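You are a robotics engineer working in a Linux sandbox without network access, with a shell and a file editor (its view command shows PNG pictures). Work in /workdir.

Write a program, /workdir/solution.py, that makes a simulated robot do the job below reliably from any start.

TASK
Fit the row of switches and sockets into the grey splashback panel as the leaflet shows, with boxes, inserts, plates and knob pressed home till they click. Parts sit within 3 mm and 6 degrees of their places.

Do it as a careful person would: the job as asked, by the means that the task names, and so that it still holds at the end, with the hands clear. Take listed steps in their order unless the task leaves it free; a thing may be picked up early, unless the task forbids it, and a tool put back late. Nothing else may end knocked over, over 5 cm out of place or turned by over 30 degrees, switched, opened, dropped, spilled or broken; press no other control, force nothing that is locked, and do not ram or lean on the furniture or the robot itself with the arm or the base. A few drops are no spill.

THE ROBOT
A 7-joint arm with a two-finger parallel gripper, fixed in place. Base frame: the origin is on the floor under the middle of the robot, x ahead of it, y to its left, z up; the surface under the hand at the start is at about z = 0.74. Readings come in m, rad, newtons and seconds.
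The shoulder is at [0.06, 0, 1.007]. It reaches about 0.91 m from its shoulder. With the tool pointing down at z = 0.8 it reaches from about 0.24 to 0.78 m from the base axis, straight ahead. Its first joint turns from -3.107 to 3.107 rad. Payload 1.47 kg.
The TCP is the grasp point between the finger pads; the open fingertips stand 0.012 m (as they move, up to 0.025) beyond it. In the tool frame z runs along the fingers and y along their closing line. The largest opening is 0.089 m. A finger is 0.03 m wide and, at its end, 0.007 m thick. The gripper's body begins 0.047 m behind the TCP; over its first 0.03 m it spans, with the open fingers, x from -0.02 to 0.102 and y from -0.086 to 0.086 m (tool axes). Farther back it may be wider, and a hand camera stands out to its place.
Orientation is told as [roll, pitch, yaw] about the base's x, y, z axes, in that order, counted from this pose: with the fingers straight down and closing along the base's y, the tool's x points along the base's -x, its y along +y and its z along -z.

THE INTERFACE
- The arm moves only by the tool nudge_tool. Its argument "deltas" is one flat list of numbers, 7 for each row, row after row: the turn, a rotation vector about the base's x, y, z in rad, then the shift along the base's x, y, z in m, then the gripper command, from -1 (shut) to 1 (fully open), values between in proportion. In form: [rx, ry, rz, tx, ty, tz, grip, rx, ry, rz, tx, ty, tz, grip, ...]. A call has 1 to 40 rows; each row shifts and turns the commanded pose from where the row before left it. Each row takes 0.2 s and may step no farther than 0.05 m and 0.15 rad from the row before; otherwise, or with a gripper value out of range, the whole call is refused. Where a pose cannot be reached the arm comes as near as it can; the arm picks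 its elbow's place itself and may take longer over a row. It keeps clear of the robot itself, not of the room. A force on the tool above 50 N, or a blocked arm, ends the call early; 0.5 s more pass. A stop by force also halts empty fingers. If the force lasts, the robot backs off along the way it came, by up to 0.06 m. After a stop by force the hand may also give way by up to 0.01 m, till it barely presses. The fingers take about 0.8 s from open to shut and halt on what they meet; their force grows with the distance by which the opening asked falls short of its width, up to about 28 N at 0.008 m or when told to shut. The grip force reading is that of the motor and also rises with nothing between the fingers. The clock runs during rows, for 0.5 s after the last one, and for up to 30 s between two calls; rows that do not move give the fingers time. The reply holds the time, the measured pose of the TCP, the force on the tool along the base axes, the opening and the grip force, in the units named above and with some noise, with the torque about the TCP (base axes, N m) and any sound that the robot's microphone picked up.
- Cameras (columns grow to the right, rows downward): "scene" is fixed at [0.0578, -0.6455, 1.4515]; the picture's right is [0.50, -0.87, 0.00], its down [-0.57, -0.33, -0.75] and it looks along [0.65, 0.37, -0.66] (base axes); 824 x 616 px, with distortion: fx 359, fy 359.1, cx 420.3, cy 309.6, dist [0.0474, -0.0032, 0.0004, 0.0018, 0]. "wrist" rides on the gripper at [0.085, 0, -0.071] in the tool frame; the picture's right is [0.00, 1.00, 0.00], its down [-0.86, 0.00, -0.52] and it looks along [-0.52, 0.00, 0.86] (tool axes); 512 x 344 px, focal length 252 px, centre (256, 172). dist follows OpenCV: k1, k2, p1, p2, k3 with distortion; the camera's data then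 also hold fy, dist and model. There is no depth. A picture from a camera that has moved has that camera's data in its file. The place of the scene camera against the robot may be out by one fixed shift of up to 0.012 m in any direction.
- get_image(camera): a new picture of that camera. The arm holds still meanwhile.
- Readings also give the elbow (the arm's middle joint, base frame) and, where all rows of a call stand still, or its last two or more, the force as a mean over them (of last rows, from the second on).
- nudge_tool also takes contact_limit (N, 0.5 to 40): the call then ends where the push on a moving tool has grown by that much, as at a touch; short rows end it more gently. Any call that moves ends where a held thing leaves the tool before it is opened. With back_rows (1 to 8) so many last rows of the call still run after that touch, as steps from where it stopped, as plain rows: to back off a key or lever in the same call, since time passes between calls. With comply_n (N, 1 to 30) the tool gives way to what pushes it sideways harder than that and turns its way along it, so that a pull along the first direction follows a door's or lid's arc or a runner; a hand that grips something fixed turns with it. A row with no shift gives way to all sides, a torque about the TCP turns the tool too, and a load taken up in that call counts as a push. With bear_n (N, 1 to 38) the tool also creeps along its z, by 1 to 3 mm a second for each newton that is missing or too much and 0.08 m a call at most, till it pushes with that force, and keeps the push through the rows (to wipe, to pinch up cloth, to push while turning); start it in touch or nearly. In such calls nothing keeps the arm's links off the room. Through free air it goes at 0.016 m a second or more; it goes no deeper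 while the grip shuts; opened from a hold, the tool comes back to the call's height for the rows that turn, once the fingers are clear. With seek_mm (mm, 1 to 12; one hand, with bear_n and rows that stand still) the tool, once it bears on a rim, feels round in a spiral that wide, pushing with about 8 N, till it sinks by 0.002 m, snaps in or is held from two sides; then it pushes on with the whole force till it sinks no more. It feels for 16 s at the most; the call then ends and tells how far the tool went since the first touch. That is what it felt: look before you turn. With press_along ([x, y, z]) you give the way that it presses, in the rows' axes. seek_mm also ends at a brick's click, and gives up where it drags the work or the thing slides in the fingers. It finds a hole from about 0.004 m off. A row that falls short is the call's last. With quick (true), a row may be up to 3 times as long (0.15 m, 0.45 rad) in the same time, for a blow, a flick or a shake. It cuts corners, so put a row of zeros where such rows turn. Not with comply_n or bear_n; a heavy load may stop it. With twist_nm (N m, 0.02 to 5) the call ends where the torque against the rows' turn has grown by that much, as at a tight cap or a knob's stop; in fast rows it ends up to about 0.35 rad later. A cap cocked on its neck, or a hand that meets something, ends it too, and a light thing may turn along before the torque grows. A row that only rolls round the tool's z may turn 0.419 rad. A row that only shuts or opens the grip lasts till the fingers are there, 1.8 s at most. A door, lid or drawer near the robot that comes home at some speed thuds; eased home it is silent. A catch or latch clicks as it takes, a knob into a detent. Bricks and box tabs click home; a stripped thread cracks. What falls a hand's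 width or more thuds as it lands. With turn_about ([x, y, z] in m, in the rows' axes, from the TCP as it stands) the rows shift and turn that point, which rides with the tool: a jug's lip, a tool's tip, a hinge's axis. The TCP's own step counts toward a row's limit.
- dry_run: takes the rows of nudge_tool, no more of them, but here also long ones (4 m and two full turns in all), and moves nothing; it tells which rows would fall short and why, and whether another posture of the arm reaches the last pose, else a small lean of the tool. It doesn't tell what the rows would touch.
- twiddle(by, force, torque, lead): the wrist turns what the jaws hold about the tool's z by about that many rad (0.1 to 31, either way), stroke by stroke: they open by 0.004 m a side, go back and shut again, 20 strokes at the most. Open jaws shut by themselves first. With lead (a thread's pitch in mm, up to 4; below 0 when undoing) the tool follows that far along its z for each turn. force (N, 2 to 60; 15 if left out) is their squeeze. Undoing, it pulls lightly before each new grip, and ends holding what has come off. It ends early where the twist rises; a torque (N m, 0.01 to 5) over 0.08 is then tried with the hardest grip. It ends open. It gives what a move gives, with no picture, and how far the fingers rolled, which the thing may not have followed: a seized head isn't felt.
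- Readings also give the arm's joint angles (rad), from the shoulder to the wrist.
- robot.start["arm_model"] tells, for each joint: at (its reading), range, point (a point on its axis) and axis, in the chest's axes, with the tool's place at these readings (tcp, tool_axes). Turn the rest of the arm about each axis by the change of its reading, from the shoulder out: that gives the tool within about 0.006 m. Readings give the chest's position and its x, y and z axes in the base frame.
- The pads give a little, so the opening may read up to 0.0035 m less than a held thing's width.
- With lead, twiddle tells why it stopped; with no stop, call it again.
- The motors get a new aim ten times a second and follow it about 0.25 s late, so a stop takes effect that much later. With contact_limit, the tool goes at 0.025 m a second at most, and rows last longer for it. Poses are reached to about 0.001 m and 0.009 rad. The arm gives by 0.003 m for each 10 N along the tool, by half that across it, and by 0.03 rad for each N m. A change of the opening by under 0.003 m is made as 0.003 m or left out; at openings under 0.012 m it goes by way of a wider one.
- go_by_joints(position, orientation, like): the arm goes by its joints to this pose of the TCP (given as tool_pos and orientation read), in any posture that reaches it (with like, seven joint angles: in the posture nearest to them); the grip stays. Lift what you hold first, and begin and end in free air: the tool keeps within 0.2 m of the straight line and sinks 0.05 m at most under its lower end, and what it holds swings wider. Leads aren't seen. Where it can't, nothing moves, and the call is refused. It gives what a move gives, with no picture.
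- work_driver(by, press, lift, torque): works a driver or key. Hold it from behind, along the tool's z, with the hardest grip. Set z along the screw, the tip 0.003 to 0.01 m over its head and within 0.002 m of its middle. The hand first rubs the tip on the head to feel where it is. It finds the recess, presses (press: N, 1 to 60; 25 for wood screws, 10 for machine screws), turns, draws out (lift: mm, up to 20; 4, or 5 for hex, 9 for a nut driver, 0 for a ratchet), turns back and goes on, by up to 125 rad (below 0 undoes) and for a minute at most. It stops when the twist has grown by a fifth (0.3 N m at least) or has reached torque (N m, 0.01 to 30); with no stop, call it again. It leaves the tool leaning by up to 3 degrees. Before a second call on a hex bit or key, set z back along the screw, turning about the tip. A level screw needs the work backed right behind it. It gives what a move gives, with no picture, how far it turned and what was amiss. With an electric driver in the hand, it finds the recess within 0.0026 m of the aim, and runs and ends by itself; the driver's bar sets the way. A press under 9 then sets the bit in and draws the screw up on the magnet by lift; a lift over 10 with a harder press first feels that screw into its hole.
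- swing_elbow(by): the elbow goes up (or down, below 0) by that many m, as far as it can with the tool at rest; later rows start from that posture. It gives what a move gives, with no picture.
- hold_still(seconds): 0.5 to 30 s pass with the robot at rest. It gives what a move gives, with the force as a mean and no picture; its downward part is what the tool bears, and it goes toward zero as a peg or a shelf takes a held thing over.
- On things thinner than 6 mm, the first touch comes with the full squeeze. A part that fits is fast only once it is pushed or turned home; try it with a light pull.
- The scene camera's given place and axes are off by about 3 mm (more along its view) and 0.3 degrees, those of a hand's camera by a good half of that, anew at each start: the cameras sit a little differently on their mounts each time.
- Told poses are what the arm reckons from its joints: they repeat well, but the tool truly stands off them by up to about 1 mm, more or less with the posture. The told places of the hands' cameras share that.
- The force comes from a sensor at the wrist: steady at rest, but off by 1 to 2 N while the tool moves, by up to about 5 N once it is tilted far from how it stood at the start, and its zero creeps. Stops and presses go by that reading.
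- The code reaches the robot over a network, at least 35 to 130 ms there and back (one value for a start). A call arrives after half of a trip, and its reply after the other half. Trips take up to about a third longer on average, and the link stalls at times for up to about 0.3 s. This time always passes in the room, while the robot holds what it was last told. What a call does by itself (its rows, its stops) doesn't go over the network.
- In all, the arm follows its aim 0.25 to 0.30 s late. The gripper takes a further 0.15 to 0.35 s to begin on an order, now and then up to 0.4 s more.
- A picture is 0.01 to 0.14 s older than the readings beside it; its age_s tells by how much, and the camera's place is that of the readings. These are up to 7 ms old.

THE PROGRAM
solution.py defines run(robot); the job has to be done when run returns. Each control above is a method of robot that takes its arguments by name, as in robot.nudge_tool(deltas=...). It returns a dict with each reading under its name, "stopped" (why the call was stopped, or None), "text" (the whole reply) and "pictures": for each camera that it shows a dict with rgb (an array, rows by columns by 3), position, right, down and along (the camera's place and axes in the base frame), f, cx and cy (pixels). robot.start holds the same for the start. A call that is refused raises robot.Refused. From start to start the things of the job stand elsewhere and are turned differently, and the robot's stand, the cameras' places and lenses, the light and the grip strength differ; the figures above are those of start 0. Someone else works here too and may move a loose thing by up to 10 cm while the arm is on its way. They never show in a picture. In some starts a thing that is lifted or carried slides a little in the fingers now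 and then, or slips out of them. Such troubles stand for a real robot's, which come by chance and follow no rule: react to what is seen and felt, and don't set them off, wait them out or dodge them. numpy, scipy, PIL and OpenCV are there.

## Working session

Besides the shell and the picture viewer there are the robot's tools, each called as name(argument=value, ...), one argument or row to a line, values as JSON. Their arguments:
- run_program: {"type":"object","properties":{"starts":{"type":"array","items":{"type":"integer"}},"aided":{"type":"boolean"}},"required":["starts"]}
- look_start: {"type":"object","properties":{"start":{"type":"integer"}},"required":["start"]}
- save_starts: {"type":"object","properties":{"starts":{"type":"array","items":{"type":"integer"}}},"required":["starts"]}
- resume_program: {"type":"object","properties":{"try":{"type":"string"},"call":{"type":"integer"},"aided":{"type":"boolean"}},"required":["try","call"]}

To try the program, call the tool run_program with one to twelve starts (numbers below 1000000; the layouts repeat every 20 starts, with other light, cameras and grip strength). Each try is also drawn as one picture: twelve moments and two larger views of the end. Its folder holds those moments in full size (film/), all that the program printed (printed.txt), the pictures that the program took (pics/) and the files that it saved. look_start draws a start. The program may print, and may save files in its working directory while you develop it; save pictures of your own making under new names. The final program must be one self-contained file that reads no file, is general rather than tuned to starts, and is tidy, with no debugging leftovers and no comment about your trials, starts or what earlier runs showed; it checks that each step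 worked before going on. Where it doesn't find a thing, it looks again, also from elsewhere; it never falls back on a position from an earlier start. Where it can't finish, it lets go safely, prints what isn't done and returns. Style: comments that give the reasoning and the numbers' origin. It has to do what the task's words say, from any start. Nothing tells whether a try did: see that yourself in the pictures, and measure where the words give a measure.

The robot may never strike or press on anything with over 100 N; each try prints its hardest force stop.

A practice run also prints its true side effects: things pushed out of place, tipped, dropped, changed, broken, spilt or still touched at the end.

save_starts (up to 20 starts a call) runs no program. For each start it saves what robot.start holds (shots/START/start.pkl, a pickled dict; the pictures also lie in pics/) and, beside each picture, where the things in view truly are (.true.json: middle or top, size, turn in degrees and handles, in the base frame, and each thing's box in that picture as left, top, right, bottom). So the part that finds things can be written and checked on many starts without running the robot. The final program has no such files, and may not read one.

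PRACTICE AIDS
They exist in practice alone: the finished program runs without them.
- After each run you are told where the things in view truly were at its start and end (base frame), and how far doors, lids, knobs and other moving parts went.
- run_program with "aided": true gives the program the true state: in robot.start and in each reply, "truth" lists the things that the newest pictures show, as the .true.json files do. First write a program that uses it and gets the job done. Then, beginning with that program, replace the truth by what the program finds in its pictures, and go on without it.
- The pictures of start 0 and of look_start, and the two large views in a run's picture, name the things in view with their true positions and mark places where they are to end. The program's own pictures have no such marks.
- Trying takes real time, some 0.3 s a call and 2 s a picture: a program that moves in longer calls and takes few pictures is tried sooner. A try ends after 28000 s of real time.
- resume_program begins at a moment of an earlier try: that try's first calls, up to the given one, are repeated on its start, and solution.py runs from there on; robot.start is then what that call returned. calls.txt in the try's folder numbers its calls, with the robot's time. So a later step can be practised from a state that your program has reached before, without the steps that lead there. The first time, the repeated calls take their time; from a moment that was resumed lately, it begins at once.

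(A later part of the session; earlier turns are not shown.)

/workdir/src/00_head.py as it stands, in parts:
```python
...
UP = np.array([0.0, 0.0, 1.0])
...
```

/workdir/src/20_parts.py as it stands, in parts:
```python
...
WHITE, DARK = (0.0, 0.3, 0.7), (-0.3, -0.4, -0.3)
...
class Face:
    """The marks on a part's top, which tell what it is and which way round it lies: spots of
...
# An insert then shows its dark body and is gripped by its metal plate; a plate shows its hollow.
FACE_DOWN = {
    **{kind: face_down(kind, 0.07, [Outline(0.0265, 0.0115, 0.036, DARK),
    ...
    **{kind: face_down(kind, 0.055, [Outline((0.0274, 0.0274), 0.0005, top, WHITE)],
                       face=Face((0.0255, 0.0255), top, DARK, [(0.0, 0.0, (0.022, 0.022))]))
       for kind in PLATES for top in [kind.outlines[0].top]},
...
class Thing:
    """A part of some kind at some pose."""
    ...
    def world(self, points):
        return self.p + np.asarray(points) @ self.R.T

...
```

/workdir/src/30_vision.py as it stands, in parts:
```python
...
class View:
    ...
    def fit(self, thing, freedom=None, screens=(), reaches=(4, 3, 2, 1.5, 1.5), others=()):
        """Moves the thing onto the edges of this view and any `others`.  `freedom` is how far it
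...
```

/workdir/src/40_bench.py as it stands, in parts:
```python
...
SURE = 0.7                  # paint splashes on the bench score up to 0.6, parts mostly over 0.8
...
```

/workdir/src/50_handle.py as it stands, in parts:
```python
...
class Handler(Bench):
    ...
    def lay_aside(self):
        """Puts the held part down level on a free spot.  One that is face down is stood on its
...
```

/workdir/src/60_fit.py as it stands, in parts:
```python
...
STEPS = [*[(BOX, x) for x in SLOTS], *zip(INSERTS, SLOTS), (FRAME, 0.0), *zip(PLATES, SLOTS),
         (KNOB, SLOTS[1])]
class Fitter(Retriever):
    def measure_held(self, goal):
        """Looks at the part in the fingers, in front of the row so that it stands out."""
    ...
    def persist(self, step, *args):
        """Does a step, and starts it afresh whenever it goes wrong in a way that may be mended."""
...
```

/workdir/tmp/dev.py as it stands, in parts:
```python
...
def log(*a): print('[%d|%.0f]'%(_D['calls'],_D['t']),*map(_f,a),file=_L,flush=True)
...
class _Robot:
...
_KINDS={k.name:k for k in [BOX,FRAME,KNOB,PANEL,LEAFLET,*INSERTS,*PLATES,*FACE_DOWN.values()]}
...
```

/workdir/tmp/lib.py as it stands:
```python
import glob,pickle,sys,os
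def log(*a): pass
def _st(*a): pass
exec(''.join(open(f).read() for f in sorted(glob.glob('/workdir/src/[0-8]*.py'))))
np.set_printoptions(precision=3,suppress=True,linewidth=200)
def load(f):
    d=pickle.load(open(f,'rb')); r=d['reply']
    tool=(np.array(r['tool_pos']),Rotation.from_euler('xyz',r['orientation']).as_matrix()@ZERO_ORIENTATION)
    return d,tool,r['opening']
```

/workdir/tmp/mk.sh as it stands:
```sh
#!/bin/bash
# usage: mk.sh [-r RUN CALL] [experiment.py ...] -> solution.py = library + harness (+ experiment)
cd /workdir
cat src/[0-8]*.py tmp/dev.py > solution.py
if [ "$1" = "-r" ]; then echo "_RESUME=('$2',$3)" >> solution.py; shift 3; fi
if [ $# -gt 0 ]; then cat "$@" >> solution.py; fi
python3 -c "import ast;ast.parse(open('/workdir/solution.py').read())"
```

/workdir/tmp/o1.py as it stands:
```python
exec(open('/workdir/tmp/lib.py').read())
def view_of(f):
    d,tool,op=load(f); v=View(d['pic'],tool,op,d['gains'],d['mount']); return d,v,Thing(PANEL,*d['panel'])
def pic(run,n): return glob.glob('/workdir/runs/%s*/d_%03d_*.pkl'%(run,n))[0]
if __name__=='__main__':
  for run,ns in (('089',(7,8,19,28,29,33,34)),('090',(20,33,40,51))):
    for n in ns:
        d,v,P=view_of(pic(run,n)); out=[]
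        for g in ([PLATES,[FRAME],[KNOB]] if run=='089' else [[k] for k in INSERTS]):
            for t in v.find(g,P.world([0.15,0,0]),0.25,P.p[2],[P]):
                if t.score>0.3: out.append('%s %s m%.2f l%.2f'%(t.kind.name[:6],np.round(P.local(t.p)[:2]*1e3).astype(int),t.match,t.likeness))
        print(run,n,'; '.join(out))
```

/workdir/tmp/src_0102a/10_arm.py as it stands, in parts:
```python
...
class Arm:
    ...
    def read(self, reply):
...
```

```bash
cd /workdir && cat tmp/dev.py; cat tmp/e42.py; cat tmp/o2.py; cat tmp/o3.py; cat tmp/L; cat tmp/v.py
```

```text
# ------------------------------------------------------------------ dev harness
import pickle,time,traceback,functools
np.set_printoptions(precision=1,suppress=True,linewidth=200)
_L=open('log.txt','w'); _D={'n':0,'calls':0,'truth':None,'job':None,'t':0}
def _f(x):
    if isinstance(x,(float,np.floating)): return '%.4f'%x
    return str(x)
def log(*a): print('[%d|%.0f]'%(_D['calls'],_D['t']),*map(_f,a),file=_L,flush=True)
_print=print
def print(*a,**k):
    _print(*a,**k)
    if 'file' not in k: log('PRINT',*a)
class _Robot:
    def __init__(s,r): s._r=r; s.start=r.start; s.Refused=r.Refused
    def __getattr__(s,name):
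        f=getattr(s._r,name)
        def g(**k):
            r=f(**k); _D['calls']+=1; _D['t']=r.get('t',_D['t'])
            if 'truth' in r: _D['truth']=r['truth']
            st=r.get('stopped')
            if st and 'changed by as much' not in st: log('STOPPED',name,st[:230])
            if r.get('heard') and r['heard']!='snap': log('heard',r['heard'])
            if 'short' in r['text'] and not st: log('TEXT',r['text'].split('chest axes')[-1].split('\n',1)[-1][:400].replace('\n',' / '))
            if name=='get_image':
                j=_D['job']; _D['n']+=1; a=j.arm; who=[f.name for f in traceback.extract_stack()[:-1] if f.name not in('look','w','look_down')][-1]
                pickle.dump(dict(pic=r['pictures'][k['camera']],truth=r.get('truth'),reply={k:v for k,v in a.reply.items() if k not in('truth','pictures')},tag=who,mount=j.mount,gains=j.gains,panel=j.panel and (j.panel.p,j.panel.R),held=j.held and (j.held.kind.name,j.held.p,j.held.R),fitted=[(t.kind.name,t.p) for t in j.fitted]),open('d_%03d_%s.pkl'%(_D['n'],who),'wb'))
            return r
        return g
def _true(thing):
    key=thing.kind.face_up.name.split(); T=[t for t in _D['truth'] or [] if key[0] in t['name'] and key[-1] in t['name']]
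    if not T: return None
    return min(T,key=lambda t:np.linalg.norm(t['centre']-thing.p))
def _err(thing):
    t=_true(thing)
    if t is None: return 'no truth'
    e=np.array(t['centre'])-thing.world([0,0,thing.kind.height/2])
    return 'true-est %s yaw %.1f tilt %s'%(_D['job'].panel.R.T@e*1e3,0 if thing.kind.round else np.degrees(wrap(np.radians(t['yaw'])-thing.yaw,2*np.pi/thing.kind.ways)),t['tilt'])
def _after(cls,name,fn):
    f=getattr(cls,name)
    def w(self,*a,**k):
        t0=time.time(); before=self.held if hasattr(self,'held') else None
        try: r=f(self,*a,**k)
        except Trouble as e: log('TROUBLE in',name,e); raise
        fn(self,r,a,before,time.time()-t0); return r
    setattr(cls,name,w)
def _mp(s,r,a,b,dt):
    log('panel',s.panel.p*1e3,'yaw',s.panel.yaw,'mount',s.mount*1e3,'gains',np.round(s.gains,3)*100,'%.0fs'%dt)
_after(Fitter,'measure_panel',_mp)
def _sv(s,r,a,b,dt):
    log('survey %.0fs'%dt,[(t.kind.name[:5],round(float(t.score),2)) for t in s.loose])
_after(Fitter,'survey',_sv)
def _ap(s,r,a,b,dt):
    if not r: log('approach',a[0].kind.name,'NOT THERE'); return
    t,g=r; c=to_polar(g.p,g.R)
    log('approach #%d'%_D['n'],t.kind.name,'score %.2f'%t.score,_err(t),'r %.2f lean %.2f twist %.2f'%(c[1],np.hypot(c[3],c[4]),c[5]),'open %.0f'%(g.opening*1e3),'upright' if g.upright else 'RELOCATE','%.1fs'%dt)
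_after(Fitter,'approach',_ap)
_after(Fitter,'grip',lambda s,r,a,b,dt:log('  grip %.1f'%(s.arm.opening*1e3),'F',s.arm.force,'q',np.array(s.arm.reply['joint angles'])))
def _mh(s,r,a,b,dt):
    t=s.held.moved(s.arm.p,s.arm.R)
    log('  held #%d'%_D['n'],r,'shift',(s.held.p-b.p)*1e3,'turn',turn_between(b.R,s.held.R)*1e3,_err(t),'open %.1f'%(s.arm.opening*1e3))
_after(Fitter,'measure_held',_mh)
def _li(s,r,a,b,dt):
    t=s.held.moved(s.arm.p,s.arm.R); log('  lower',r,a[0].local(t.p)*1e3,'F',s.arm.force)
_after(Fitter,'lower_in',_li)
_after(Fitter,'press_home',lambda s,r,a,b,dt:log('  pressed',_err(a[0])))
_after(Fitter,'set_down',lambda s,r,a,b,dt:log('  set down at',s.panel.local(r)*1e3,'polar',to_polar(s.arm.p,s.arm.R),'q',np.array(s.arm.reply['joint angles']),'F',s.arm.force))
import io,os
_KINDS={k.name:k for k in [BOX,FRAME,KNOB,PANEL,LEAFLET,*INSERTS,*PLATES,*FACE_DOWN.values()]}
def _pack(x):
    if isinstance(x,Thing): return ('THING',x.kind.name,{k:_pack(v) for k,v in x.__dict__.items() if k!='kind'})
    if isinstance(x,list): return [_pack(y) for y in x]
    if isinstance(x,dict): return {k.name:v for k,v in x.items()}
    return x
def _unpack(x):
    if isinstance(x,tuple) and len(x)==3 and isinstance(x[0],str) and x[0]=='THING':
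        t=Thing(_KINDS[x[1]],np.zeros(3),np.eye(3)); t.__dict__.update({k:_unpack(v) for k,v in x[2].items()}); return t
    if isinstance(x,list): return [_unpack(y) for y in x]
    if isinstance(x,dict): return {_KINDS[k]:v for k,v in x.items()}
    return x
def _snap(s,why):
    n=_D['calls']; pickle.dump(({k:_pack(v) for k,v in s.__dict__.items() if k not in('robot','arm')},s.arm.aim,s.arm.grip,s.arm.clicks),open('s_%04d.pkl'%n,'wb')); log('SNAP',n,why)
def _before(cls,name,fn):
    f=getattr(cls,name)
    def w(self,*a,**k): fn(self,a); return f(self,*a,**k)
    setattr(cls,name,w)
_before(Fitter,'fit_part',lambda s,a:_snap(s,'fit_part '+a[0].kind.name))
_RESUME=None
def _st(*a): pass
_init=Fitter.__init__
def _i(s,robot):
    _D['job']=s; _init(s,robot)
    if _RESUME:
        import glob
        st,s.arm.aim,s.arm.grip,*c=pickle.load(open(glob.glob('/workdir/runs/%s*/s_%04d.pkl'%_RESUME)[0],'rb')); s.arm.clicks=c[0] if c else sum(f[1]!='cover frame' for f in st['fitted'])
        s.__dict__.update({k:_unpack(v) for k,v in st.items()}); _D['calls']=_RESUME[1]
Fitter.__init__=_i
_run=run
def run(robot):
    t0=time.time()
    try: _run(_Robot(robot))
    except Exception: log(traceback.format_exc()); raise
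    j=_D['job']; bad=[]
    if j.panel: j.look_down(azimuth(j.panel.p),radius(j.panel.p))
    if _D['truth']:
        L=[t for t in _D['truth'] if t['name']=='leaflet']
        if L and j.leaflet: log('leaflet est-true',j.panel.R.T@(j.leaflet.p-L[0]['centre'])*1e3,'yaw',np.degrees(wrap(j.leaflet.yaw-np.radians(L[0]['yaw']),np.pi)))
        for step in [STEPS[8:]]:
            for kind,x in step:
                g=Thing(kind,j.panel.world([x,0,kind.fit.seat]),j.panel.R); t=_true(g); log('final',kind.name,_err(g),t and t['foot_top_z'])
                if t is None or np.linalg.norm(t['centre']-g.world([0,0,kind.height/2]))>0.0026 or t['tilt']>1 or (not kind.round and abs(wrap(np.radians(t['yaw'])-g.yaw,2*np.pi/kind.ways))>.05): bad.append(kind.name)
    log('RESULT','fitted',len(j.fitted),'clicks',j.arm.clicks,'bad',bad,'real %.0fs'%(time.time()-t0))
def truth_of(kind):
    key=kind.name.split(); T=[t for t in _D['truth'] or [] if key[0] in t['name'] and key[-1] in t['name']]
    return T[0] if T else None
def stray(j,p):
    az,r=azimuth(p),radius(p)
    j.arm.set_opening(MAX_OPENING)
    for da,dr in ((0,0.07),(0.13,-0.06),(-0.13,-0.06)):
        j.look_down(az+da/r,np.clip(r+dr-0.04,0.33,0.68))
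def forced(j,kind,rng):
    arm=j.arm; x=[x for k,x in STEPS if k is kind][0]; goal=Thing(kind,j.panel.world([x,0,kind.fit.seat]),j.panel.R)
    j.fetch(goal); held=j.held; R=j.fitting_axes(held,goal); p=goal.world([0.0,-0.09,0.1-kind.fit.seat])-R@held.p
    route=j.route(p,R,0.0)+[(p,R)]; far=rng.uniform(0.0,0.14); p0=arm.p.copy()
    route2=j.route.__func__
    keep=[q for q in route if np.linalg.norm((q[0]-p0)[:2])<far] or route[:1]
    if len(keep)==len(route):
        rest=far-np.linalg.norm((p-p0)[:2]); keep=keep+[(p+rest*j.panel.R[:,1],R)]
    rows=[]
    for q,A in keep:
        shift,turn=q-arm.aim[0],turn_between(arm.aim[1],A); n=int(max(np.linalg.norm(shift)/0.04,np.linalg.norm(turn)/0.14))+1
        rows+=[np.r_[turn,shift]/n]*n; arm.aim=q,A
    rows=rows[:39]+[np.zeros(6)]
    g=2*(j.hold+0.006)/MAX_OPENING-1
    arm.read(j.robot.nudge_tool(deltas=[float(v) for i,r in enumerate(rows) for v in (*r,g if i>=len(rows)-3 else -1.0)])); arm.grip=g
    arm.wait(0.8); t=j.held.moved(arm.p,arm.R); j.held=None; arm.rise(0.04)
    return t
def run(robot):
    j=Fitter(_Robot(robot)); rng=np.random.default_rng(_SEED); kinds=list(_DROP)
    for rnd in range(_ROUNDS):
        for kind in list(kinds):
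            try: t=forced(j,kind,rng)
            except Dropped as d: t=d.thing; j.arm.rise(0.04); log('REAL DROP')
            except Trouble as e:
                log('TROUBLE',e); kinds.remove(kind)
                if j.held: j.lay_aside()
                continue
            j.look_around(t.p); tr=truth_of(kind)
            bad=tr is None or tr['tilt']>3 or tr['foot_top_z'][0]>0.743
            log('OUTCOME',kind.name,'from',j.panel.local(t.p)*1e3,'BAD' if bad else 'ok',tr and (j.panel.local(tr['centre'])*1e3,tr['tilt'],tr['foot_top_z']))
            if bad: kinds.remove(kind); stray(j,t.p); log('PICS',_D['n']-2); _snap(j,'stray '+kind.name)
exec(open('/workdir/tmp/o1.py').read().split("if __name__")[0])
import re,time
_KINDS={k.name:k for k in [BOX,FRAME,KNOB,PANEL,LEAFLET,*INSERTS,*PLATES]}
def _unpack(x):
    if isinstance(x,tuple) and len(x)==3 and isinstance(x[0],str) and x[0]=='THING':
        t=Thing(_KINDS[x[1]],np.zeros(3),np.eye(3)); t.__dict__.update({k:_unpack(v) for k,v in x[2].items()}); return t
    if isinstance(x,list): return [_unpack(y) for y in x]
    return x
def cases(runs):
    for run in runs:
        D=glob.glob('/workdir/runs/%s*'%run)[0]; L=open(D+'/log.txt').read()
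        for m in re.finditer(r'OUTCOME (.*?) from \[(.*?)\] BAD.*\n(?:.*\n)*?.*PICS (\d+)\n.*SNAP (\d+)',L):
            j=Bench.__new__(Bench); j.__dict__.update({k:_unpack(v) for k,v in pickle.load(open(D+'/s_%04d.pkl'%int(m.group(4)),'rb'))[0].items()})
            dv=[view_of(pic(run,int(m.group(3))+i)) for i in range(3)]; kind=_KINDS[m.group(1)]; key=kind.name.split()
            tr=[t for d in dv for t in d[0]['truth'] or [] if key[0] in t['name'] and key[-1] in t['name']]
            yield run,int(m.group(3)),j,kind,j.panel.world(np.array([float(x) for x in m.group(2).split()])/1e3),[d[1] for d in dv],tr[0] if tr else None
def tile(v,t,c):
    im=v.picture['rgb'][...,::-1].copy(); u=v.project(c if t is None else t.p).astype(int); s=110 if t is not None and np.max(t.kind.half)>0.1 else 55
    M=np.array([[110/s,0,110-110/s*u[0]],[0,110/s,110-110/s*u[1]]],float); im=cv2.warpAffine(im,M,(220,220),flags=cv2.INTER_CUBIC)
    if t is not None:
        for o in t.kind.outlines:
            for q in v.project(t.world(o.tops)): cv2.circle(im,tuple(np.round(M@np.r_[q,1]).astype(int).tolist()),1,(255,0,255) if 'upt' in t.kind.name else (0,255,0),-1)
    return im
if __name__=='__main__':
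    if len(sys.argv)>2: log=print
    tiles=[]
    for run,n,j,kind,c,views,tr in cases(sys.argv[1].split(',')):
        j.loose=[t for t in j.loose if t.kind is not kind and t.score>0.6]; t0=time.time()
        t=find_stray(views,kind,c,j.obstacles(),[j.panel])
        if t is None: print(run,n,kind.name,'NONE')
        else: print(run,n,t.kind.name,'m%.2f l%.2f'%(t.match,t.likeness),'tilt %.0f'%np.degrees(np.arccos(t.R[2,2])),'true',tr and (tr['tilt'],np.round((tr['centre']-t.world([0,0,t.kind.height/2]))*1e3)),'%.0fs'%(time.time()-t0))
        tiles.append(tile(views[1],t,at_height(c,0.74)))
    while len(tiles)%5: tiles.append(tiles[0]*0)
    cv2.imwrite('/workdir/tmp/pp.png',np.vstack([np.hstack(tiles[i:i+5]) for i in range(0,len(tiles),5)]))
exec(open('/workdir/tmp/o2.py').read().split("if __name__")[0])
# profile of the tray
for run,n,j,kind,c,views,tr in cases(['089']):
    if n not in (7,28): continue
    j.loose=[t for t in j.loose if t.kind is not kind and t.score>0.6]
    t=find_stray(views,kind,c,j.obstacles(),[j.panel]); print(t and t.kind.name)
    T=t.kind.height
    for v in views:
        print(np.round([sample(v.mix(DARK)[0],v.project(t.world([(a*s*1e-3,b*1e-3,T)[::1] if k else (b*1e-3,a*s*1e-3,T) for k in (0,1) for s in (-1,1) for b in np.linspace(-a,a,7)*0.8]))).mean() for a in range(6,29,2)],2))
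    for name,half,spots in (('full22',.0255,[(0,0,(.022,.022))]),('full21',.026,[(0,0,(.0205,.0205))]),('bars',.026,[(s*.018,0,(.003,.021)) for s in (-1,1)]+[(0,s*.018,(.021,.003)) for s in (-1,1)])):
        k=Kind('x',(.0275,.0275),T,'white',t.kind.outlines,Face((half,half),T,DARK,spots))
        print(name,[round(v.likeness(Thing(k,t.p,t.R),[j.panel]),2) for v in views])
#!/bin/bash
# usage: L [run] [grep] -> log of a run (default: last)
d=$(ls -d /workdir/runs/${1:-}* | tail -1); grep -E "${2:-.}" $d/log.txt | cut -c1-${3:-220}
_SEED=3; _ROUNDS=8; _DROP=[*INSERTS]
```

```bash
cd /workdir && sed -i 's|split("if __name__")\[0\])$|split("\\nif __name__")[0])|' tmp/o3.py && head -1 tmp/o3.py && cat tmp/o1.py && python3 tmp/o3.py
```

```text
exec(open('/workdir/tmp/o2.py').read().split("\nif __name__")[0])
exec(open('/workdir/tmp/lib.py').read())
def view_of(f):
    d,tool,op=load(f); v=View(d['pic'],tool,op,d['gains'],d['mount']); return d,v,Thing(PANEL,*d['panel'])
def pic(run,n): return glob.glob('/workdir/runs/%s*/d_%03d_*.pkl'%(run,n))[0]
if __name__=='__main__':
  for run,ns in (('089',(7,8,19,28,29,33,34)),('090',(20,33,40,51))):
    for n in ns:
        d,v,P=view_of(pic(run,n)); out=[]
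        for g in ([PLATES,[FRAME],[KNOB]] if run=='089' else [[k] for k in INSERTS]):
            for t in v.find(g,P.world([0.15,0,0]),0.25,P.p[2],[P]):
                if t.score>0.3: out.append('%s %s m%.2f l%.2f'%(t.kind.name[:6],np.round(P.local(t.p)[:2]*1e3).astype(int),t.match,t.likeness))
        print(run,n,'; '.join(out))
upturned dimmer plate
[-1.16 -1.24 -1.25 -1.22 -1.17 -1.1  -1.03 -1.02 -1.22 -1.37 -1.29 -0.94]
[-1.65 -1.66 -1.63 -1.58 -1.51 -1.42 -1.31 -1.26 -1.58 -1.7  -1.59 -1.12]
[-1.16 -1.25 -1.23 -1.19 -1.13 -1.08 -1.02 -0.98 -1.14 -1.27 -1.23 -1.  ]
full22 [np.float64(0.48), np.float64(0.55), np.float64(0.39)]
full21 [np.float64(0.45), np.float64(0.52), np.float64(0.34)]
bars [np.float64(0.58), np.float64(0.61), np.float64(0.57)]
NoneTraceback (most recent call last):
  File "/workdir/tmp/o3.py", line 7, in <module>
    T=t.kind.height
      ^^^^^^
AttributeError: 'NoneType' object has no attribute 'kind'
```

```bash
cd /workdir && for r in 088 089 090; do echo == $r; tmp/L $r 'OUTCOME.*BAD|SNAP|PICS' 200; ls -d runs/$r*; head -3 runs/$r*/calls.txt; wc -l runs/$r*/calls.txt; done; tmp/L 082_start213 'DROP|SNAP|PRINT' 150
```

```text
== 088
[222|433] OUTCOME blue insert from [143.9  52.8  69.8] BAD (array([167.5,  63.2,  83.3]), 0, [0.797, 0.849])
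[228|441] PICS 5
[228|441] SNAP 228 stray blue insert
[310|600] OUTCOME dimmer plate from [-3.7  0.6 70.3] BAD (array([ 5.5, 23.2, 65.3]), 0, [0.799, 0.811])
[316|608] PICS 20
[316|608] SNAP 316 stray dimmer plate
[422|809] OUTCOME cover frame from [ -0.1 -25.8 100.4] BAD (array([ -1.5, -55.8,  64.3]), 2, [0.796, 0.812])
[428|817] PICS 39
[428|817] SNAP 428 stray cover frame
[476|910] OUTCOME knob from [ 406.  -120.7   44.6] BAD (array([ 437.5, -129.8,   15.3]), 87, [0.734, 0.776])
[482|917] PICS 50
[482|917] SNAP 482 stray knob
runs/088_start213
1 0.8 s nudge_tool
2 4.7 s go_by_joints
3 6.5 s nudge_tool
554 runs/088_start213/calls.txt
== 089
[392|749] OUTCOME dimmer plate from [195.5  17.5  82.4] BAD (array([217.4,  51. ,  16.5]), 156, [0.74, 0.774])
[398|757] PICS 7
[398|757] SNAP 398 stray dimmer plate
[422|799] OUTCOME aerial plate from [66.5 29.2 98.5] BAD (array([ 79.2, 141.8,   7.5]), 180, [0.74, 0.755])
[428|806] PICS 14
[428|806] SNAP 428 stray aerial plate
[440|828] OUTCOME knob from [  96.5 -112.5   68.4] BAD (array([ 106.6, -122.2,   13.5]), 26, [0.74, 0.768])
[446|835] PICS 19
[446|835] SNAP 446 stray knob
[482|903] OUTCOME socket plate from [196.9  81.   68. ] BAD None
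[488|910] PICS 28
[488|910] SNAP 488 stray socket plate
[500|932] OUTCOME cover frame from [ -0.8 -35.3  99.6] BAD None
[506|940] PICS 33
[506|940] SNAP 506 stray cover frame
[518|960] OUTCOME rocker plate from [443.6 -57.1  45.2] BAD None
[524|967] PICS 38
[524|967] SNAP 524 stray rocker plate
runs/089_start218
1 1.0 s nudge_tool
2 4.6 s go_by_joints
3 6.4 s nudge_tool
524 runs/089_start218/calls.txt
== 090
[310|606] OUTCOME red insert from [220.4  25.1  68.9] BAD (array([241.1, 148. ,  17.7]), 180, [0.74, 0.776])
[316|614] PICS 20
[316|614] SNAP 316 stray red insert
[378|734] OUTCOME black insert from [152.  -52.5  70.4] BAD (array([213.8, -52.1,  29.7]), 34, [0.729, 0.81])
[384|742] PICS 33
[384|742] SNAP 384 stray black insert
[408|785] OUTCOME blue insert from [100.  -85.4  70.2] BAD (array([ 144.6, -132.8,   34.7]), 25, [0.731, 0.82])
[414|793] PICS 40
[414|793] SNAP 414 stray blue insert
[462|878] OUTCOME green insert from [224.3 -76.   68.7] BAD (array([222.3, -80.4,  23.7]), 15, [0.736, 0.792])
[468|885] PICS 51
[468|885] SNAP 468 stray green insert
runs/090_start210
1 0.8 s nudge_tool
2 4.6 s go_by_joints
3 6.4 s nudge_tool
468 runs/090_start210/calls.txt
[71|147] SNAP 71 tip_up
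[107|211] SNAP 107 fit_part box
[116|227] PRINT the fingers did not take the box as they should
[116|227] SNAP 116 fit_part box
[137|269] SNAP 137 fit_part box
[157|307] SNAP 157 fit_part box
[178|349] SNAP 178 fit_part box
[197|388] SNAP 197 fit_part red insert
[223|431] SNAP 223 fit_part blue insert
[245|469] SNAP 245 fit_part black insert
[271|512] SNAP 271 fit_part green insert
[305|574] SNAP 305 fit_part cover frame
[316|607] PRINT the cover frame slipped out of the fingers
[320|612] DROP at [ -0.3 -89.4 100.4] no truth
[320|612] SNAP 320 fit_part cover frame
[379|746] PRINT the cover frame is not to be found
[381|750] PRINT Not fitted: cover frame, rocker plate, dimmer plate, socket plate, aerial plate, knob
```

```bash
cd /workdir && cat > tmp/e43.py <<'EOF'
def run(robot):
    j=Fitter(_Robot(robot)); kind=_KINDS[_KIND]
    x=[x for k,x in STEPS if k is kind][0]; goal=Thing(kind,j.panel.world([x,0,kind.fit.seat]),j.panel.R)
    j.loose=[t for t in j.loose if t.kind is not kind]
    for t in j.loose:
        if t.score>SURE: j.last_seen[t.kind]=t.p
    j.last_seen[kind]=j.panel.world(np.array(_FROM)/1e3)
    try:
        j.persist(j.fetch,goal); log('FETCHED'); j.measure_held(goal); j.lay_aside()
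    except Trouble as e: log('GAVE UP',e)
    except Exception: log(traceback.format_exc())
EOF
cat > tmp/R <<'EOF'
#!/bin/bash
# usage: R run call "kind" x y z
cd /workdir; echo "_KIND='$3'; _FROM=($4,$5,$6)" > tmp/v.py; tmp/mk.sh -r $1 $2 tmp/v.py tmp/e43.py
EOF
chmod +x tmp/R
python3 - <<'EOF'
import re
p='/workdir/src/20_parts.py'; s=open(p).read()
s=s.replace('''                       face=Face((0.0255, 0.0255), top, DARK, [(0.0, 0.0, (0.022, 0.022))]))''','''                       face=Face((0.026, 0.026), top, DARK, HOLLOW))''')
s=s.replace('''FACE_DOWN = {''','''HOLLOW = [spot for side in (-0.018, 0.018)
          for spot in ((side, 0.0, (0.003, 0.021)), (0.0, side, (0.021, 0.003)))]
FACE_DOWN = {''')
open(p,'w').write(s)
EOF
tmp/R 090_start210 384 "black insert" 152 -52 70
```

```text
(no output)
```

resume_program(
  try="090_start210",
  call=384,
  aided=true,
)

```text
start 210: the program ran to its end; ended at 798 s after 27 calls; force stops 0; side effects: none; picture: runs/091_start210/film.png
truly, at the start (base frame, m): cover frame middle [0.431, 0.12, 0.746], turned -48.0 degrees; flush box middle [0.335, 0.426, 0.758], turned 164.0 degrees; flush box middle [0.2, 0.41, 0.758], turned -132.0 degrees; flush box middle [0.247, 0.309, 0.758], turned -175.0 degrees; flush box middle [0.19, 0.554, 0.758], turned -70.0 degrees; red light switch insert middle [0.709, 0.039, 0.758], turned -123.0 degrees; blue dimmer insert middle [0.582, -0.05, 0.766], turned -78.0 degrees; black socket insert middle [0.864, -0.128, 0.758], turned -138.0 degrees; green aerial insert middle [0.738, -0.161, 0.758], turned 67.0 degrees; rocker plate middle [0.857, -0.012, 0.748], turned 124.0 degrees; dimmer plate middle [0.522, 0.398, 0.746], turned -120.0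 degrees; socket plate middle [0.45, 0.295, 0.748], turned 73.0 degrees; aerial plate middle [0.412, 0.583, 0.748], turned 158.0 degrees; dimmer knob middle [0.79, -0.047, 0.747], turned -175.0 degrees
truly, at the end (base frame, m): cover frame middle [0.43, 0.12, 0.746], turned -48.0 degrees; flush box middle [0.461, 0.271, 0.78], turned 109.0 degrees; flush box middle [0.512, 0.221, 0.78], turned -157.0 degrees; flush box middle [0.411, 0.321, 0.78], turned 172.0 degrees; flush box middle [0.562, 0.171, 0.78], turned -101.0 degrees; red light switch insert middle [0.762, 0.18, 0.758], turned 93.0 degrees; blue dimmer insert middle [0.562, -0.002, 0.766], turned -29.0 degrees; black socket insert middle [0.686, 0.067, 0.758], turned -61.0 degrees; green aerial insert middle [0.694, -0.122, 0.758], turned 115.0 degrees; dimmer plate middle [0.522, 0.398, 0.746], turned -120.0 degrees; socket plate middle [0.283, 0.532, 0.748], turned 79.0 degrees; aerial plate middle [0.412, 0.583, 0.748], turned 158.0 degrees; leaflet middle [0.745, 0.425, 0.873], turned -50.0 degrees
```

```bash
cd /workdir && tmp/L 091 . 260
```

```text
[390|748]    rough black insert [0.4 0.4 0.4]
[390|748]    fine black insert m0.85 l0.95 [587.5  59.5 754.9] tilt 34
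[390|748]    rough upturned black insert [0.4 0.4 0.4]
[390|748]    fine upturned black insert m0.46 l0.97 [595.1  60.3 751.2] tilt 20
[390|748] rescue black insert ('black insert', 0.85, array([203.2, -60.6,  14.5]), np.float64(34.09059213542238), 'true-est [ 0.2 -0.8 -0.8] yaw -79.8 tilt 34')
[390|748]   grasp (array([ 0.1,  0.6,  0.8, -0.4,  0.4, -1.4]), 57.5)
[394|765]   grip 42.0 F [-0.3  0.9  0.2] q [ 0.2  0.9  0.1  1.3 -0.4  1.5  1.6]
[396|769]   set down at [268.7  14.5   0. ] polar [ 0.1  0.6  0.8 -0.7 -0.1 -1.4] q [ 0.3  0.8  0.   1.5 -0.9  1.   2.1] F [1.1 0.8 0.9]
[401|778] approach #4 black insert score 0.95 true-est [-0.4 -0.2 -0.3] yaw -0.0 tilt 0 r 0.63 lean 0.00 twist 0.21 open 58 upright 4.4s
[405|786]   grip 42.0 F [ 0.  -0.1 -0.3] q [-0.3  0.8  0.5  1.5 -0.4  1.   0. ]
[405|786] FETCHED
[407|790]   match 0.7973 0.7973
[407|790]   held #5 True shift [-0.7  0.  -0.2] turn [ 0.2  4.8 -0.4] true-est [ 0.1 -0.5 -0.8] yaw -0.1 tilt 0 open 42.0
[409|796]   set down at [268.7  14.5   0. ] polar [ 0.1  0.6  0.8  0.  -0.  -1.2] q [-0.2  0.8  0.3  1.5 -0.3  0.9  1.3] F [-0.2 -0.1  0. ]
```

View /workdir/runs/091_start210/film.png

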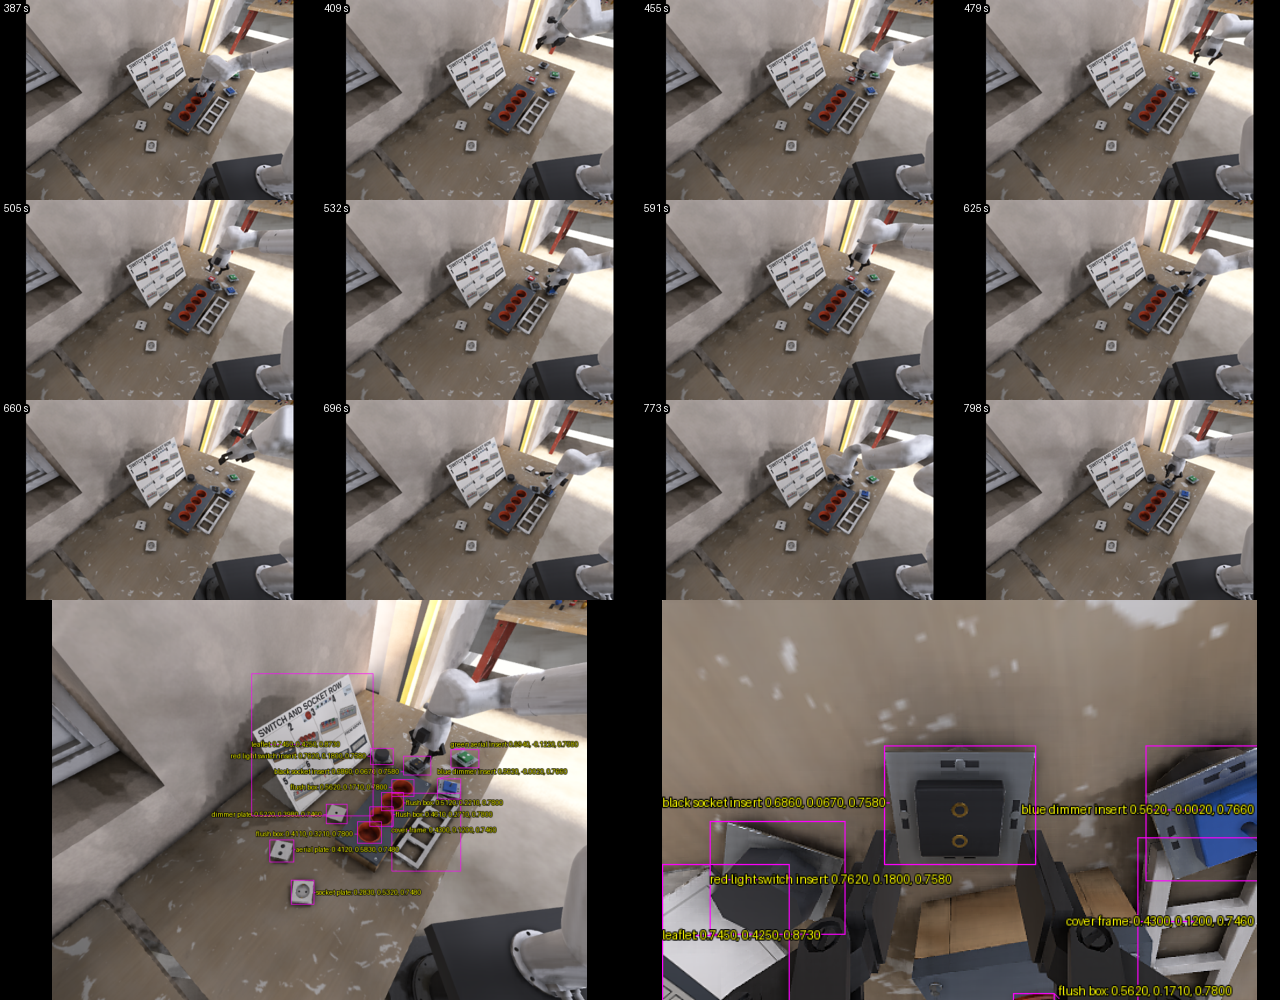

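```bash
cd /workdir && tmp/R 090_start210 316 "red insert" 220 25 69
```

```text
(no output)
```

resume_program(
  try="090_start210",
  call=316,
  aided=true,
)

```text
start 210: the program ran to its end; ended at 704 s after 38 calls; force stops 0; side effects: none; picture: runs/092_start210/film.png
truly, at the start (base frame, m): cover frame middle [0.431, 0.12, 0.746], turned -48.0 degrees; flush box middle [0.335, 0.426, 0.758], turned 164.0 degrees; flush box middle [0.2, 0.41, 0.758], turned -132.0 degrees; flush box middle [0.247, 0.309, 0.758], turned -175.0 degrees; flush box middle [0.19, 0.554, 0.758], turned -70.0 degrees; red light switch insert middle [0.709, 0.039, 0.758], turned -123.0 degrees; blue dimmer insert middle [0.582, -0.05, 0.766], turned -78.0 degrees; black socket insert middle [0.864, -0.128, 0.758], turned -138.0 degrees; green aerial insert middle [0.738, -0.161, 0.758], turned 67.0 degrees; rocker plate middle [0.857, -0.012, 0.748], turned 124.0 degrees; dimmer plate middle [0.522, 0.398, 0.746], turned -120.0 degrees; socket plate middle [0.45, 0.295, 0.748], turned 73.0 degrees; aerial plate middle [0.412, 0.583, 0.748], turned 158.0 degrees; dimmer knob middle [0.79, -0.047, 0.747], turned -175.0 degrees
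truly, at the end (base frame, m): cover frame middle [0.431, 0.12, 0.746], turned -48.0 degrees; flush box middle [0.461, 0.271, 0.78], turned 109.0 degrees; flush box middle [0.512, 0.221, 0.78], turned -157.0 degrees; flush box middle [0.411, 0.321, 0.78], turned 172.0 degrees; flush box middle [0.562, 0.171, 0.78], turned -101.0 degrees; red light switch insert middle [0.226, 0.368, 0.758], turned 159.0 degrees; blue dimmer insert middle [0.579, -0.028, 0.766], turned -62.0 degrees; black socket insert middle [0.617, 0.045, 0.759], turned -71.0 degrees; green aerial insert middle [0.711, -0.137, 0.758], turned 93.0 degrees; rocker plate middle [0.857, -0.012, 0.748], turned 124.0 degrees; dimmer plate middle [0.522, 0.398, 0.746], turned -120.0 degrees; socket plate middle [0.283, 0.532, 0.748], turned 79.0 degrees; aerial plate middle [0.412, 0.583, 0.748], turned 158.0 degrees; dimmer knob middle [0.793, -0.046, 0.747], turned -176.0 degrees
```

```bash
cd /workdir && tmp/L "" . 260
```

```text
[322|621]    rough red insert [0.2 0.2 0.2]
[322|621]    fine red insert m0.19 l0.49 [619.4 140.4 808.5] tilt 70
[322|621]    rough upturned red insert [0.5 0.5 0.5]
[322|621]    fine upturned red insert m0.77 l1.00 [762.2 179.9 741. ] tilt 1
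[322|621] rescue red insert ('upturned red insert', 0.77, array([241.3, 148.2,   0.7]), np.float64(0.5732477543205158), 'true-est [-0.4 -0.1 -1. ] yaw -0.1 tilt 180')
[322|621]   grasp (array([ 0.2,  0.7,  0.8,  0.6, -0.1, -1.8]), 86.0)
[326|640]   grip 69.6 F [-0.2 -0.5  1.1] q [-0.1  1.3  0.5  0.8  0.1  1.1  1.5]
[328|648]   set down at [268.6  71.    0. ] polar [ 0.1  0.7  0.8  0.9 -0.5  1. ] q [-1.   1.5  1.2  1.7 -0.4  0.5 -1.3] F [-0.1 -1.  -0.3]
[342|671]    rough red insert [0.6 0.6 0.6]
[342|671]    fine red insert m1.00 l1.00 [714.7  49.7 740.1] tilt 1
[342|671]    rough upturned red insert [0.4 0.4 0.4]
[342|671]    fine upturned red insert m0.71 l1.00 [617.4  45.1 755.4] tilt 2
[342|671] rescue red insert ('red insert', 1.0, array([300. ,  22.6,  -0.3]), np.float64(0.68264794746095), 'true-est [ 0.5 -0.2 -0.1] yaw -90.0 tilt 0')
[344|680] approach #7 red insert score 0.95 true-est [ 0.1 -0.1 -0.3] yaw -0.2 tilt 0 r 0.66 lean 0.00 twist 0.29 open 58 upright 5.7s
[348|690]   grip 42.0 F [-0.1  0.4 -0.2] q [-0.4  1.   0.8  1.3 -0.7  1.1  0.1]
[348|690] FETCHED
[350|697]   match 0.8378 0.8378
[350|697]   held #8 True shift [-0.9  0.3  0.4] turn [1.7 7.5 2.8] true-est [-0.5  0.6  0.4] yaw 0.3 tilt 0 open 42.0
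[352|702]   set down at [-268.6  -99.3    0. ] polar [1.1 0.4 0.8 0.  0.  0.1] q [-0.   0.3  1.1  2.5 -0.5  0.6  0.3] F [-0.3 -0.4  0.1]
```

```bash
cd /workdir && tmp/R 082_start213 320 "cover frame" 0 -89 100
```

```text
(no output)
```

resume_program(
  try="082_start213",
  call=320,
  aided=true,
)

```text
start 213: the program ran to its end; ended at 642 s after 15 calls; force stops 0; side effects: none; picture: runs/093_start213/film.png
truly, at the start (base frame, m): cover frame middle [0.383, -0.13, 0.746], turned -97.0 degrees; flush box middle [0.632, -0.026, 0.758], turned -3.0 degrees; flush box middle [0.364, 0.11, 0.758], turned -17.0 degrees; flush box middle [0.507, 0.099, 0.758], turned -102.0 degrees; flush box middle [0.498, 0.195, 0.758], turned 4.0 degrees; red light switch insert middle [0.474, -0.429, 0.758], turned -3.0 degrees; blue dimmer insert middle [0.622, -0.433, 0.766], turned 14.0 degrees; black socket insert middle [0.364, -0.49, 0.758], turned -94.0 degrees; green aerial insert middle [0.362, -0.668, 0.758], turned -25.0 degrees; rocker plate middle [0.458, -0.621, 0.748], turned -84.0 degrees; dimmer plate middle [0.627, -0.202, 0.746], turned -6.0 degrees; socket plate middle [0.52, -0.212, 0.748], turned 108.0 degrees; aerial plate middle [0.443, 0.315, 0.748], turned -38.0 degrees; dimmer knob middle [0.671, -0.531, 0.747], turned -117.0 degrees; leaflet middle [0.815, -0.093, 0.873], turned -93.0 degrees
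truly, at the end (base frame, m): cover frame middle [0.382, -0.132, 0.746], turned -86.0 degrees; flush box middle [0.518, -0.276, 0.78], turned 0.0 degrees; flush box middle [0.518, -0.205, 0.78], turned -19.0 degrees; red light switch insert middle [0.518, -0.063, 0.793], turned 91.0 degrees; blue dimmer insert middle [0.518, -0.134, 0.801], turned 90.0 degrees; black socket insert middle [0.518, -0.205, 0.793], turned -89.0 degrees; green aerial insert middle [0.518, -0.276, 0.793], turned 90.0 degrees; rocker plate middle [0.458, -0.621, 0.748], turned -84.0 degrees; dimmer plate middle [0.627, -0.202, 0.746], turned -6.0 degrees; socket plate middle [0.376, -0.347, 0.748], turned 64.0 degrees; aerial plate middle [0.443, 0.315, 0.748], turned -38.0 degrees; dimmer knob middle [0.671, -0.531, 0.747], turned -117.0 degrees; leaflet middle [0.815, -0.093, 0.873], turned -93.0 degrees
```

```bash
cd /workdir && tmp/L "" . 260
```

```text
[326|616]    rough cover frame [0.5 0.5 0.5]
[326|616]    fine cover frame m0.83 l1.00 [ 383.5 -130.4  739.1] tilt 1
[326|616]    rough upturned cover frame [0.5 0.5 0.5]
[326|616]    fine upturned cover frame m0.77 l1.00 [ 382.3 -130.6  744.9] tilt 9
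[326|616] rescue cover frame ('cover frame', 0.78, array([ -39. , -134.3,   -0.7]), np.float64(0.6078694649143542), 'true-est [0.5 0.4 0.9] yaw -0.4 tilt 0')
[328|628] approach #4 cover frame score 0.99 true-est [ 0.6 -0.1  0.3] yaw -0.5 tilt 0 r 0.35 lean 0.00 twist -2.73 open 31 upright 9.3s
[332|638]   grip 15.2 F [ 0.2 -0.8 -0.1] q [-1.9 -1.2  1.6  2.6  1.4  1.2  1.8]
[332|638] FETCHED
[333|640] STOPPED nudge_tool stopped in row 5: the held thing left the tool; the commanded pose is now the measured one
[335|642] DROP at [ -35.6 -128.9   84.1]
[335|642] TROUBLE in measure_held the cover frame has slipped out of the fingers
[335|642] GAVE UP the cover frame has slipped out of the fingers
```

```bash
cd /workdir && ls runs | tail -3 && tail -16 runs/093_start213/calls.txt && sed -n 1,5p runs/093_start213/calls.txt && tmp/L 082_start213 . 200 | sed -n '/SNAP 305/,$p' | head -40
```

```text
091_start210
092_start210
093_start213
320 606.7 s get_image
321 608.7 s nudge_tool
322 608.8 s get_image
323 614.0 s nudge_tool
324 614.0 s get_image
325 616.2 s nudge_tool
326 616.3 s get_image
327 628.2 s nudge_tool
328 628.3 s get_image
329 632.1 s nudge_tool
330 633.5 s nudge_tool
331 636.5 s nudge_tool
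332 637.9 s nudge_tool
333 639.5 s nudge_tool
334 641.1 s nudge_tool
335 641.9 s nudge_tool
1 0.8 s nudge_tool
2 4.7 s go_by_joints
3 6.5 s nudge_tool
4 6.6 s get_image
5 9.0 s nudge_tool
[305|574] SNAP 305 fit_part cover frame
[310|588] approach #45 cover frame score 0.97 true-est [0.4 0.3 0.3] yaw 0.4 tilt 0 r 0.35 lean 0.00 twist -2.89 open 31 upright 14.9s
[314|599]   grip 14.7 F [ 0.1 -0.8  0.2] q [-1.5  0.1  1.1  2.7 -0.1  0.4  3. ]
[315|605] STOPPED nudge_tool stopped in row 29: the held thing left the tool; the commanded pose is now the measured one
[316|607] TROUBLE in measure_held the cover frame slipped out of the fingers
[316|607] PRINT the cover frame slipped out of the fingers
[320|612] DROP at [ -0.3 -89.4 100.4] no truth
[320|612] SNAP 320 fit_part cover frame
[322|616] approach cover frame NOT THERE
[329|631] approach cover frame NOT THERE
[331|635] approach cover frame NOT THERE
[335|652] approach cover frame NOT THERE
[355|693] survey 36s [('knob', 0.23), ('knob', 0.16), ('box', 0.36), ('knob', 0.16), ('knob', 0.22), ('knob', 0.57), ('cover', 0.57), ('knob', 0.51), ('knob', 0.43), ('knob', 0.4), ('aeria', 1.0), ('k
[357|698] approach cover frame NOT THERE
[377|739] survey 34s [('box', 0.36), ('knob', 0.16), ('knob', 0.22), ('knob', 0.57), ('knob', 0.51), ('knob', 0.43), ('knob', 0.4), ('aeria', 1.0), ('knob', 0.18), ('knob', 0.16), ('knob', 0.15), ('co
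[379|746] approach cover frame NOT THERE
[379|746] PRINT the cover frame is not to be found
[381|750] PRINT Not fitted: cover frame, rocker plate, dimmer plate, socket plate, aerial plate, knob
[383|752] RESULT fitted 8 clicks 8 bad [] real 640s
```

View /workdir/runs/093_start213/film.png

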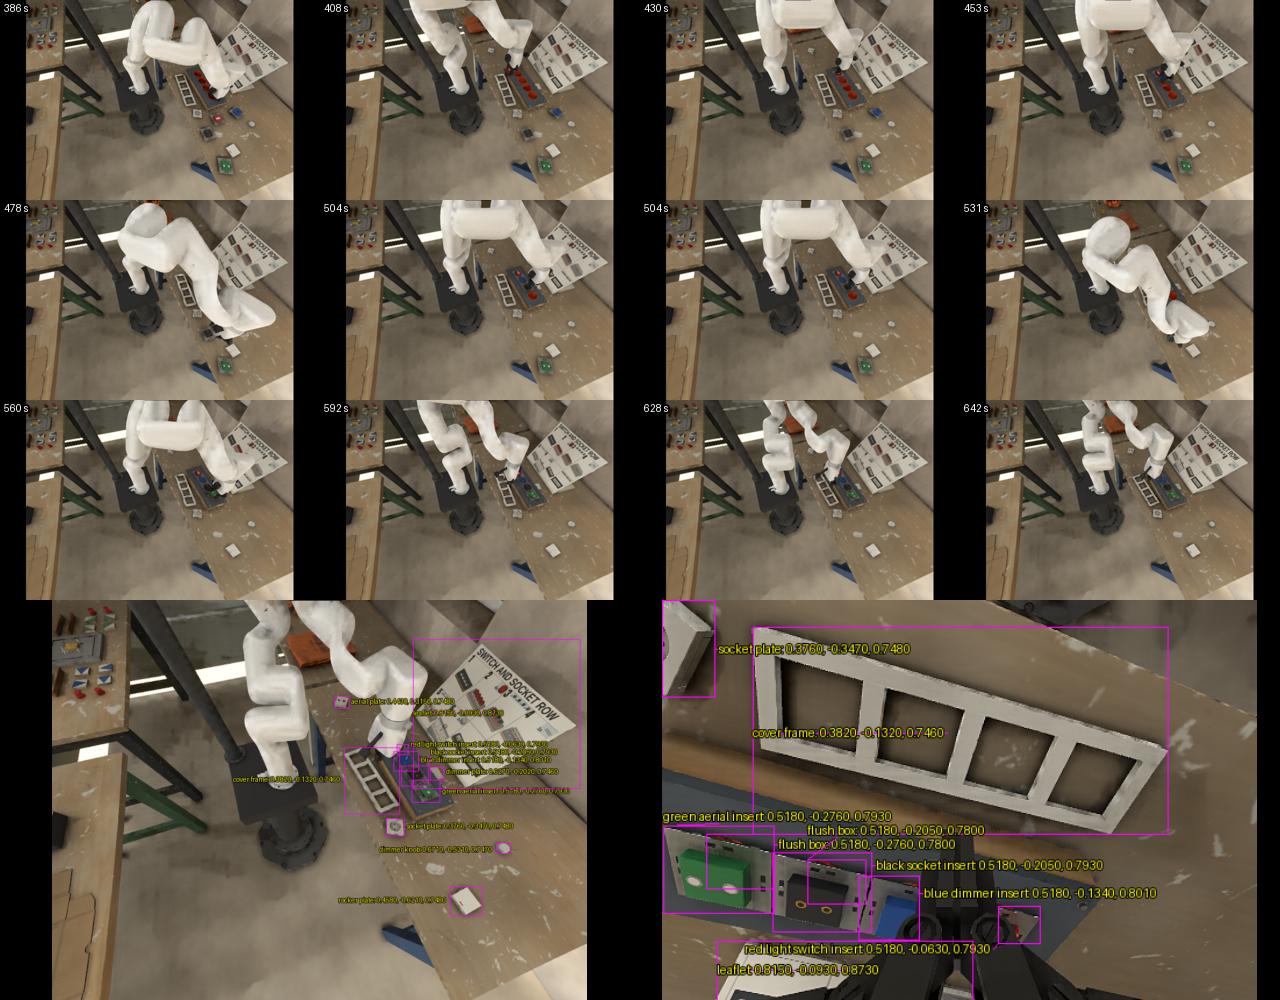

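```bash
cd /workdir && sed -n 305,325p runs/082_start213/calls.txt; echo; sed -n 305,321p runs/093_start213/calls.txt; tmp/L 082_start213 'STOPPED|heard' 200
```

```text
305 574.5 s nudge_tool
306 576.3 s nudge_tool
307 579.0 s nudge_tool
308 579.0 s get_image
309 588.0 s nudge_tool
310 588.1 s get_image
311 593.1 s nudge_tool
312 594.3 s nudge_tool
313 597.3 s nudge_tool
314 598.7 s nudge_tool
315 605.1 s nudge_tool
316 606.7 s nudge_tool
317 607.5 s nudge_tool
318 609.3 s nudge_tool
319 611.9 s nudge_tool
320 612.0 s get_image
321 616.3 s nudge_tool
322 616.3 s get_image
323 621.7 s nudge_tool
324 623.7 s nudge_tool
325 625.4 s nudge_tool

305 573.9 s nudge_tool
306 575.8 s nudge_tool
307 578.5 s nudge_tool
308 578.5 s get_image
309 587.5 s nudge_tool
310 587.5 s get_image
311 592.1 s nudge_tool
312 593.4 s nudge_tool
313 596.4 s nudge_tool
314 597.8 s nudge_tool
315 599.4 s nudge_tool
316 601.0 s nudge_tool
317 601.8 s nudge_tool
318 603.6 s nudge_tool
319 606.6 s nudge_tool
320 606.7 s get_image
321 608.7 s nudge_tool
[315|605] STOPPED nudge_tool stopped in row 29: the held thing left the tool; the commanded pose is now the measured one
```

```bash
cd /workdir && tmp/R 089_start218 398 "dimmer plate" 195 17 82
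```

```text
(no output)
```

resume_program(
  try="089_start218",
  call=398,
  aided=true,
)

```text
start 218: the program ran to its end; ended at 837 s after 38 calls; force stops 0; side effects: none; picture: runs/094_start218/film.png
truly, at the start (base frame, m): cover frame middle [0.468, -0.005, 0.746], turned 91.0 degrees; flush box middle [0.611, 0.307, 0.758], turned 40.0 degrees; flush box middle [0.471, 0.479, 0.758], turned -177.0 degrees; flush box middle [0.753, 0.243, 0.758], turned -81.0 degrees; flush box middle [0.441, 0.212, 0.758], turned -179.0 degrees; red light switch insert middle [0.693, -0.438, 0.758], turned 43.0 degrees; blue dimmer insert middle [0.522, -0.419, 0.766], turned 86.0 degrees; black socket insert middle [0.662, -0.554, 0.758], turned 150.0 degrees; green aerial insert middle [0.498, -0.307, 0.758], turned -38.0 degrees; rocker plate middle [0.505, -0.555, 0.748], turned -118.0 degrees; dimmer plate middle [0.609, -0.07, 0.746], turned -10.0 degrees; socket plate middle [0.714, -0.244, 0.748], turned 140.0 degrees; aerial plate middle [0.719, -0.049, 0.748], turned 1.0 degrees; dimmer knob middle [0.467, -0.201, 0.747], turned 101.0 degrees
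truly, at the end (base frame, m): cover frame middle [0.483, -0.008, 0.746], turned 91.0 degrees; red light switch insert middle [0.618, 0.087, 0.793], turned 90.0 degrees; blue dimmer insert middle [0.618, 0.016, 0.801], turned 90.0 degrees; black socket insert middle [0.618, -0.055, 0.793], turned -90.0 degrees; green aerial insert middle [0.618, -0.126, 0.793], turned -90.0 degrees; rocker plate middle [0.524, -0.528, 0.748], turned -112.0 degrees; dimmer plate middle [0.458, 0.181, 0.746], turned 112.0 degrees; socket plate middle [0.715, -0.245, 0.748], turned 140.0 degrees; aerial plate middle [0.719, -0.049, 0.748], turned 1.0 degrees; dimmer knob middle [0.467, -0.201, 0.747], turned 101.0 degrees
```

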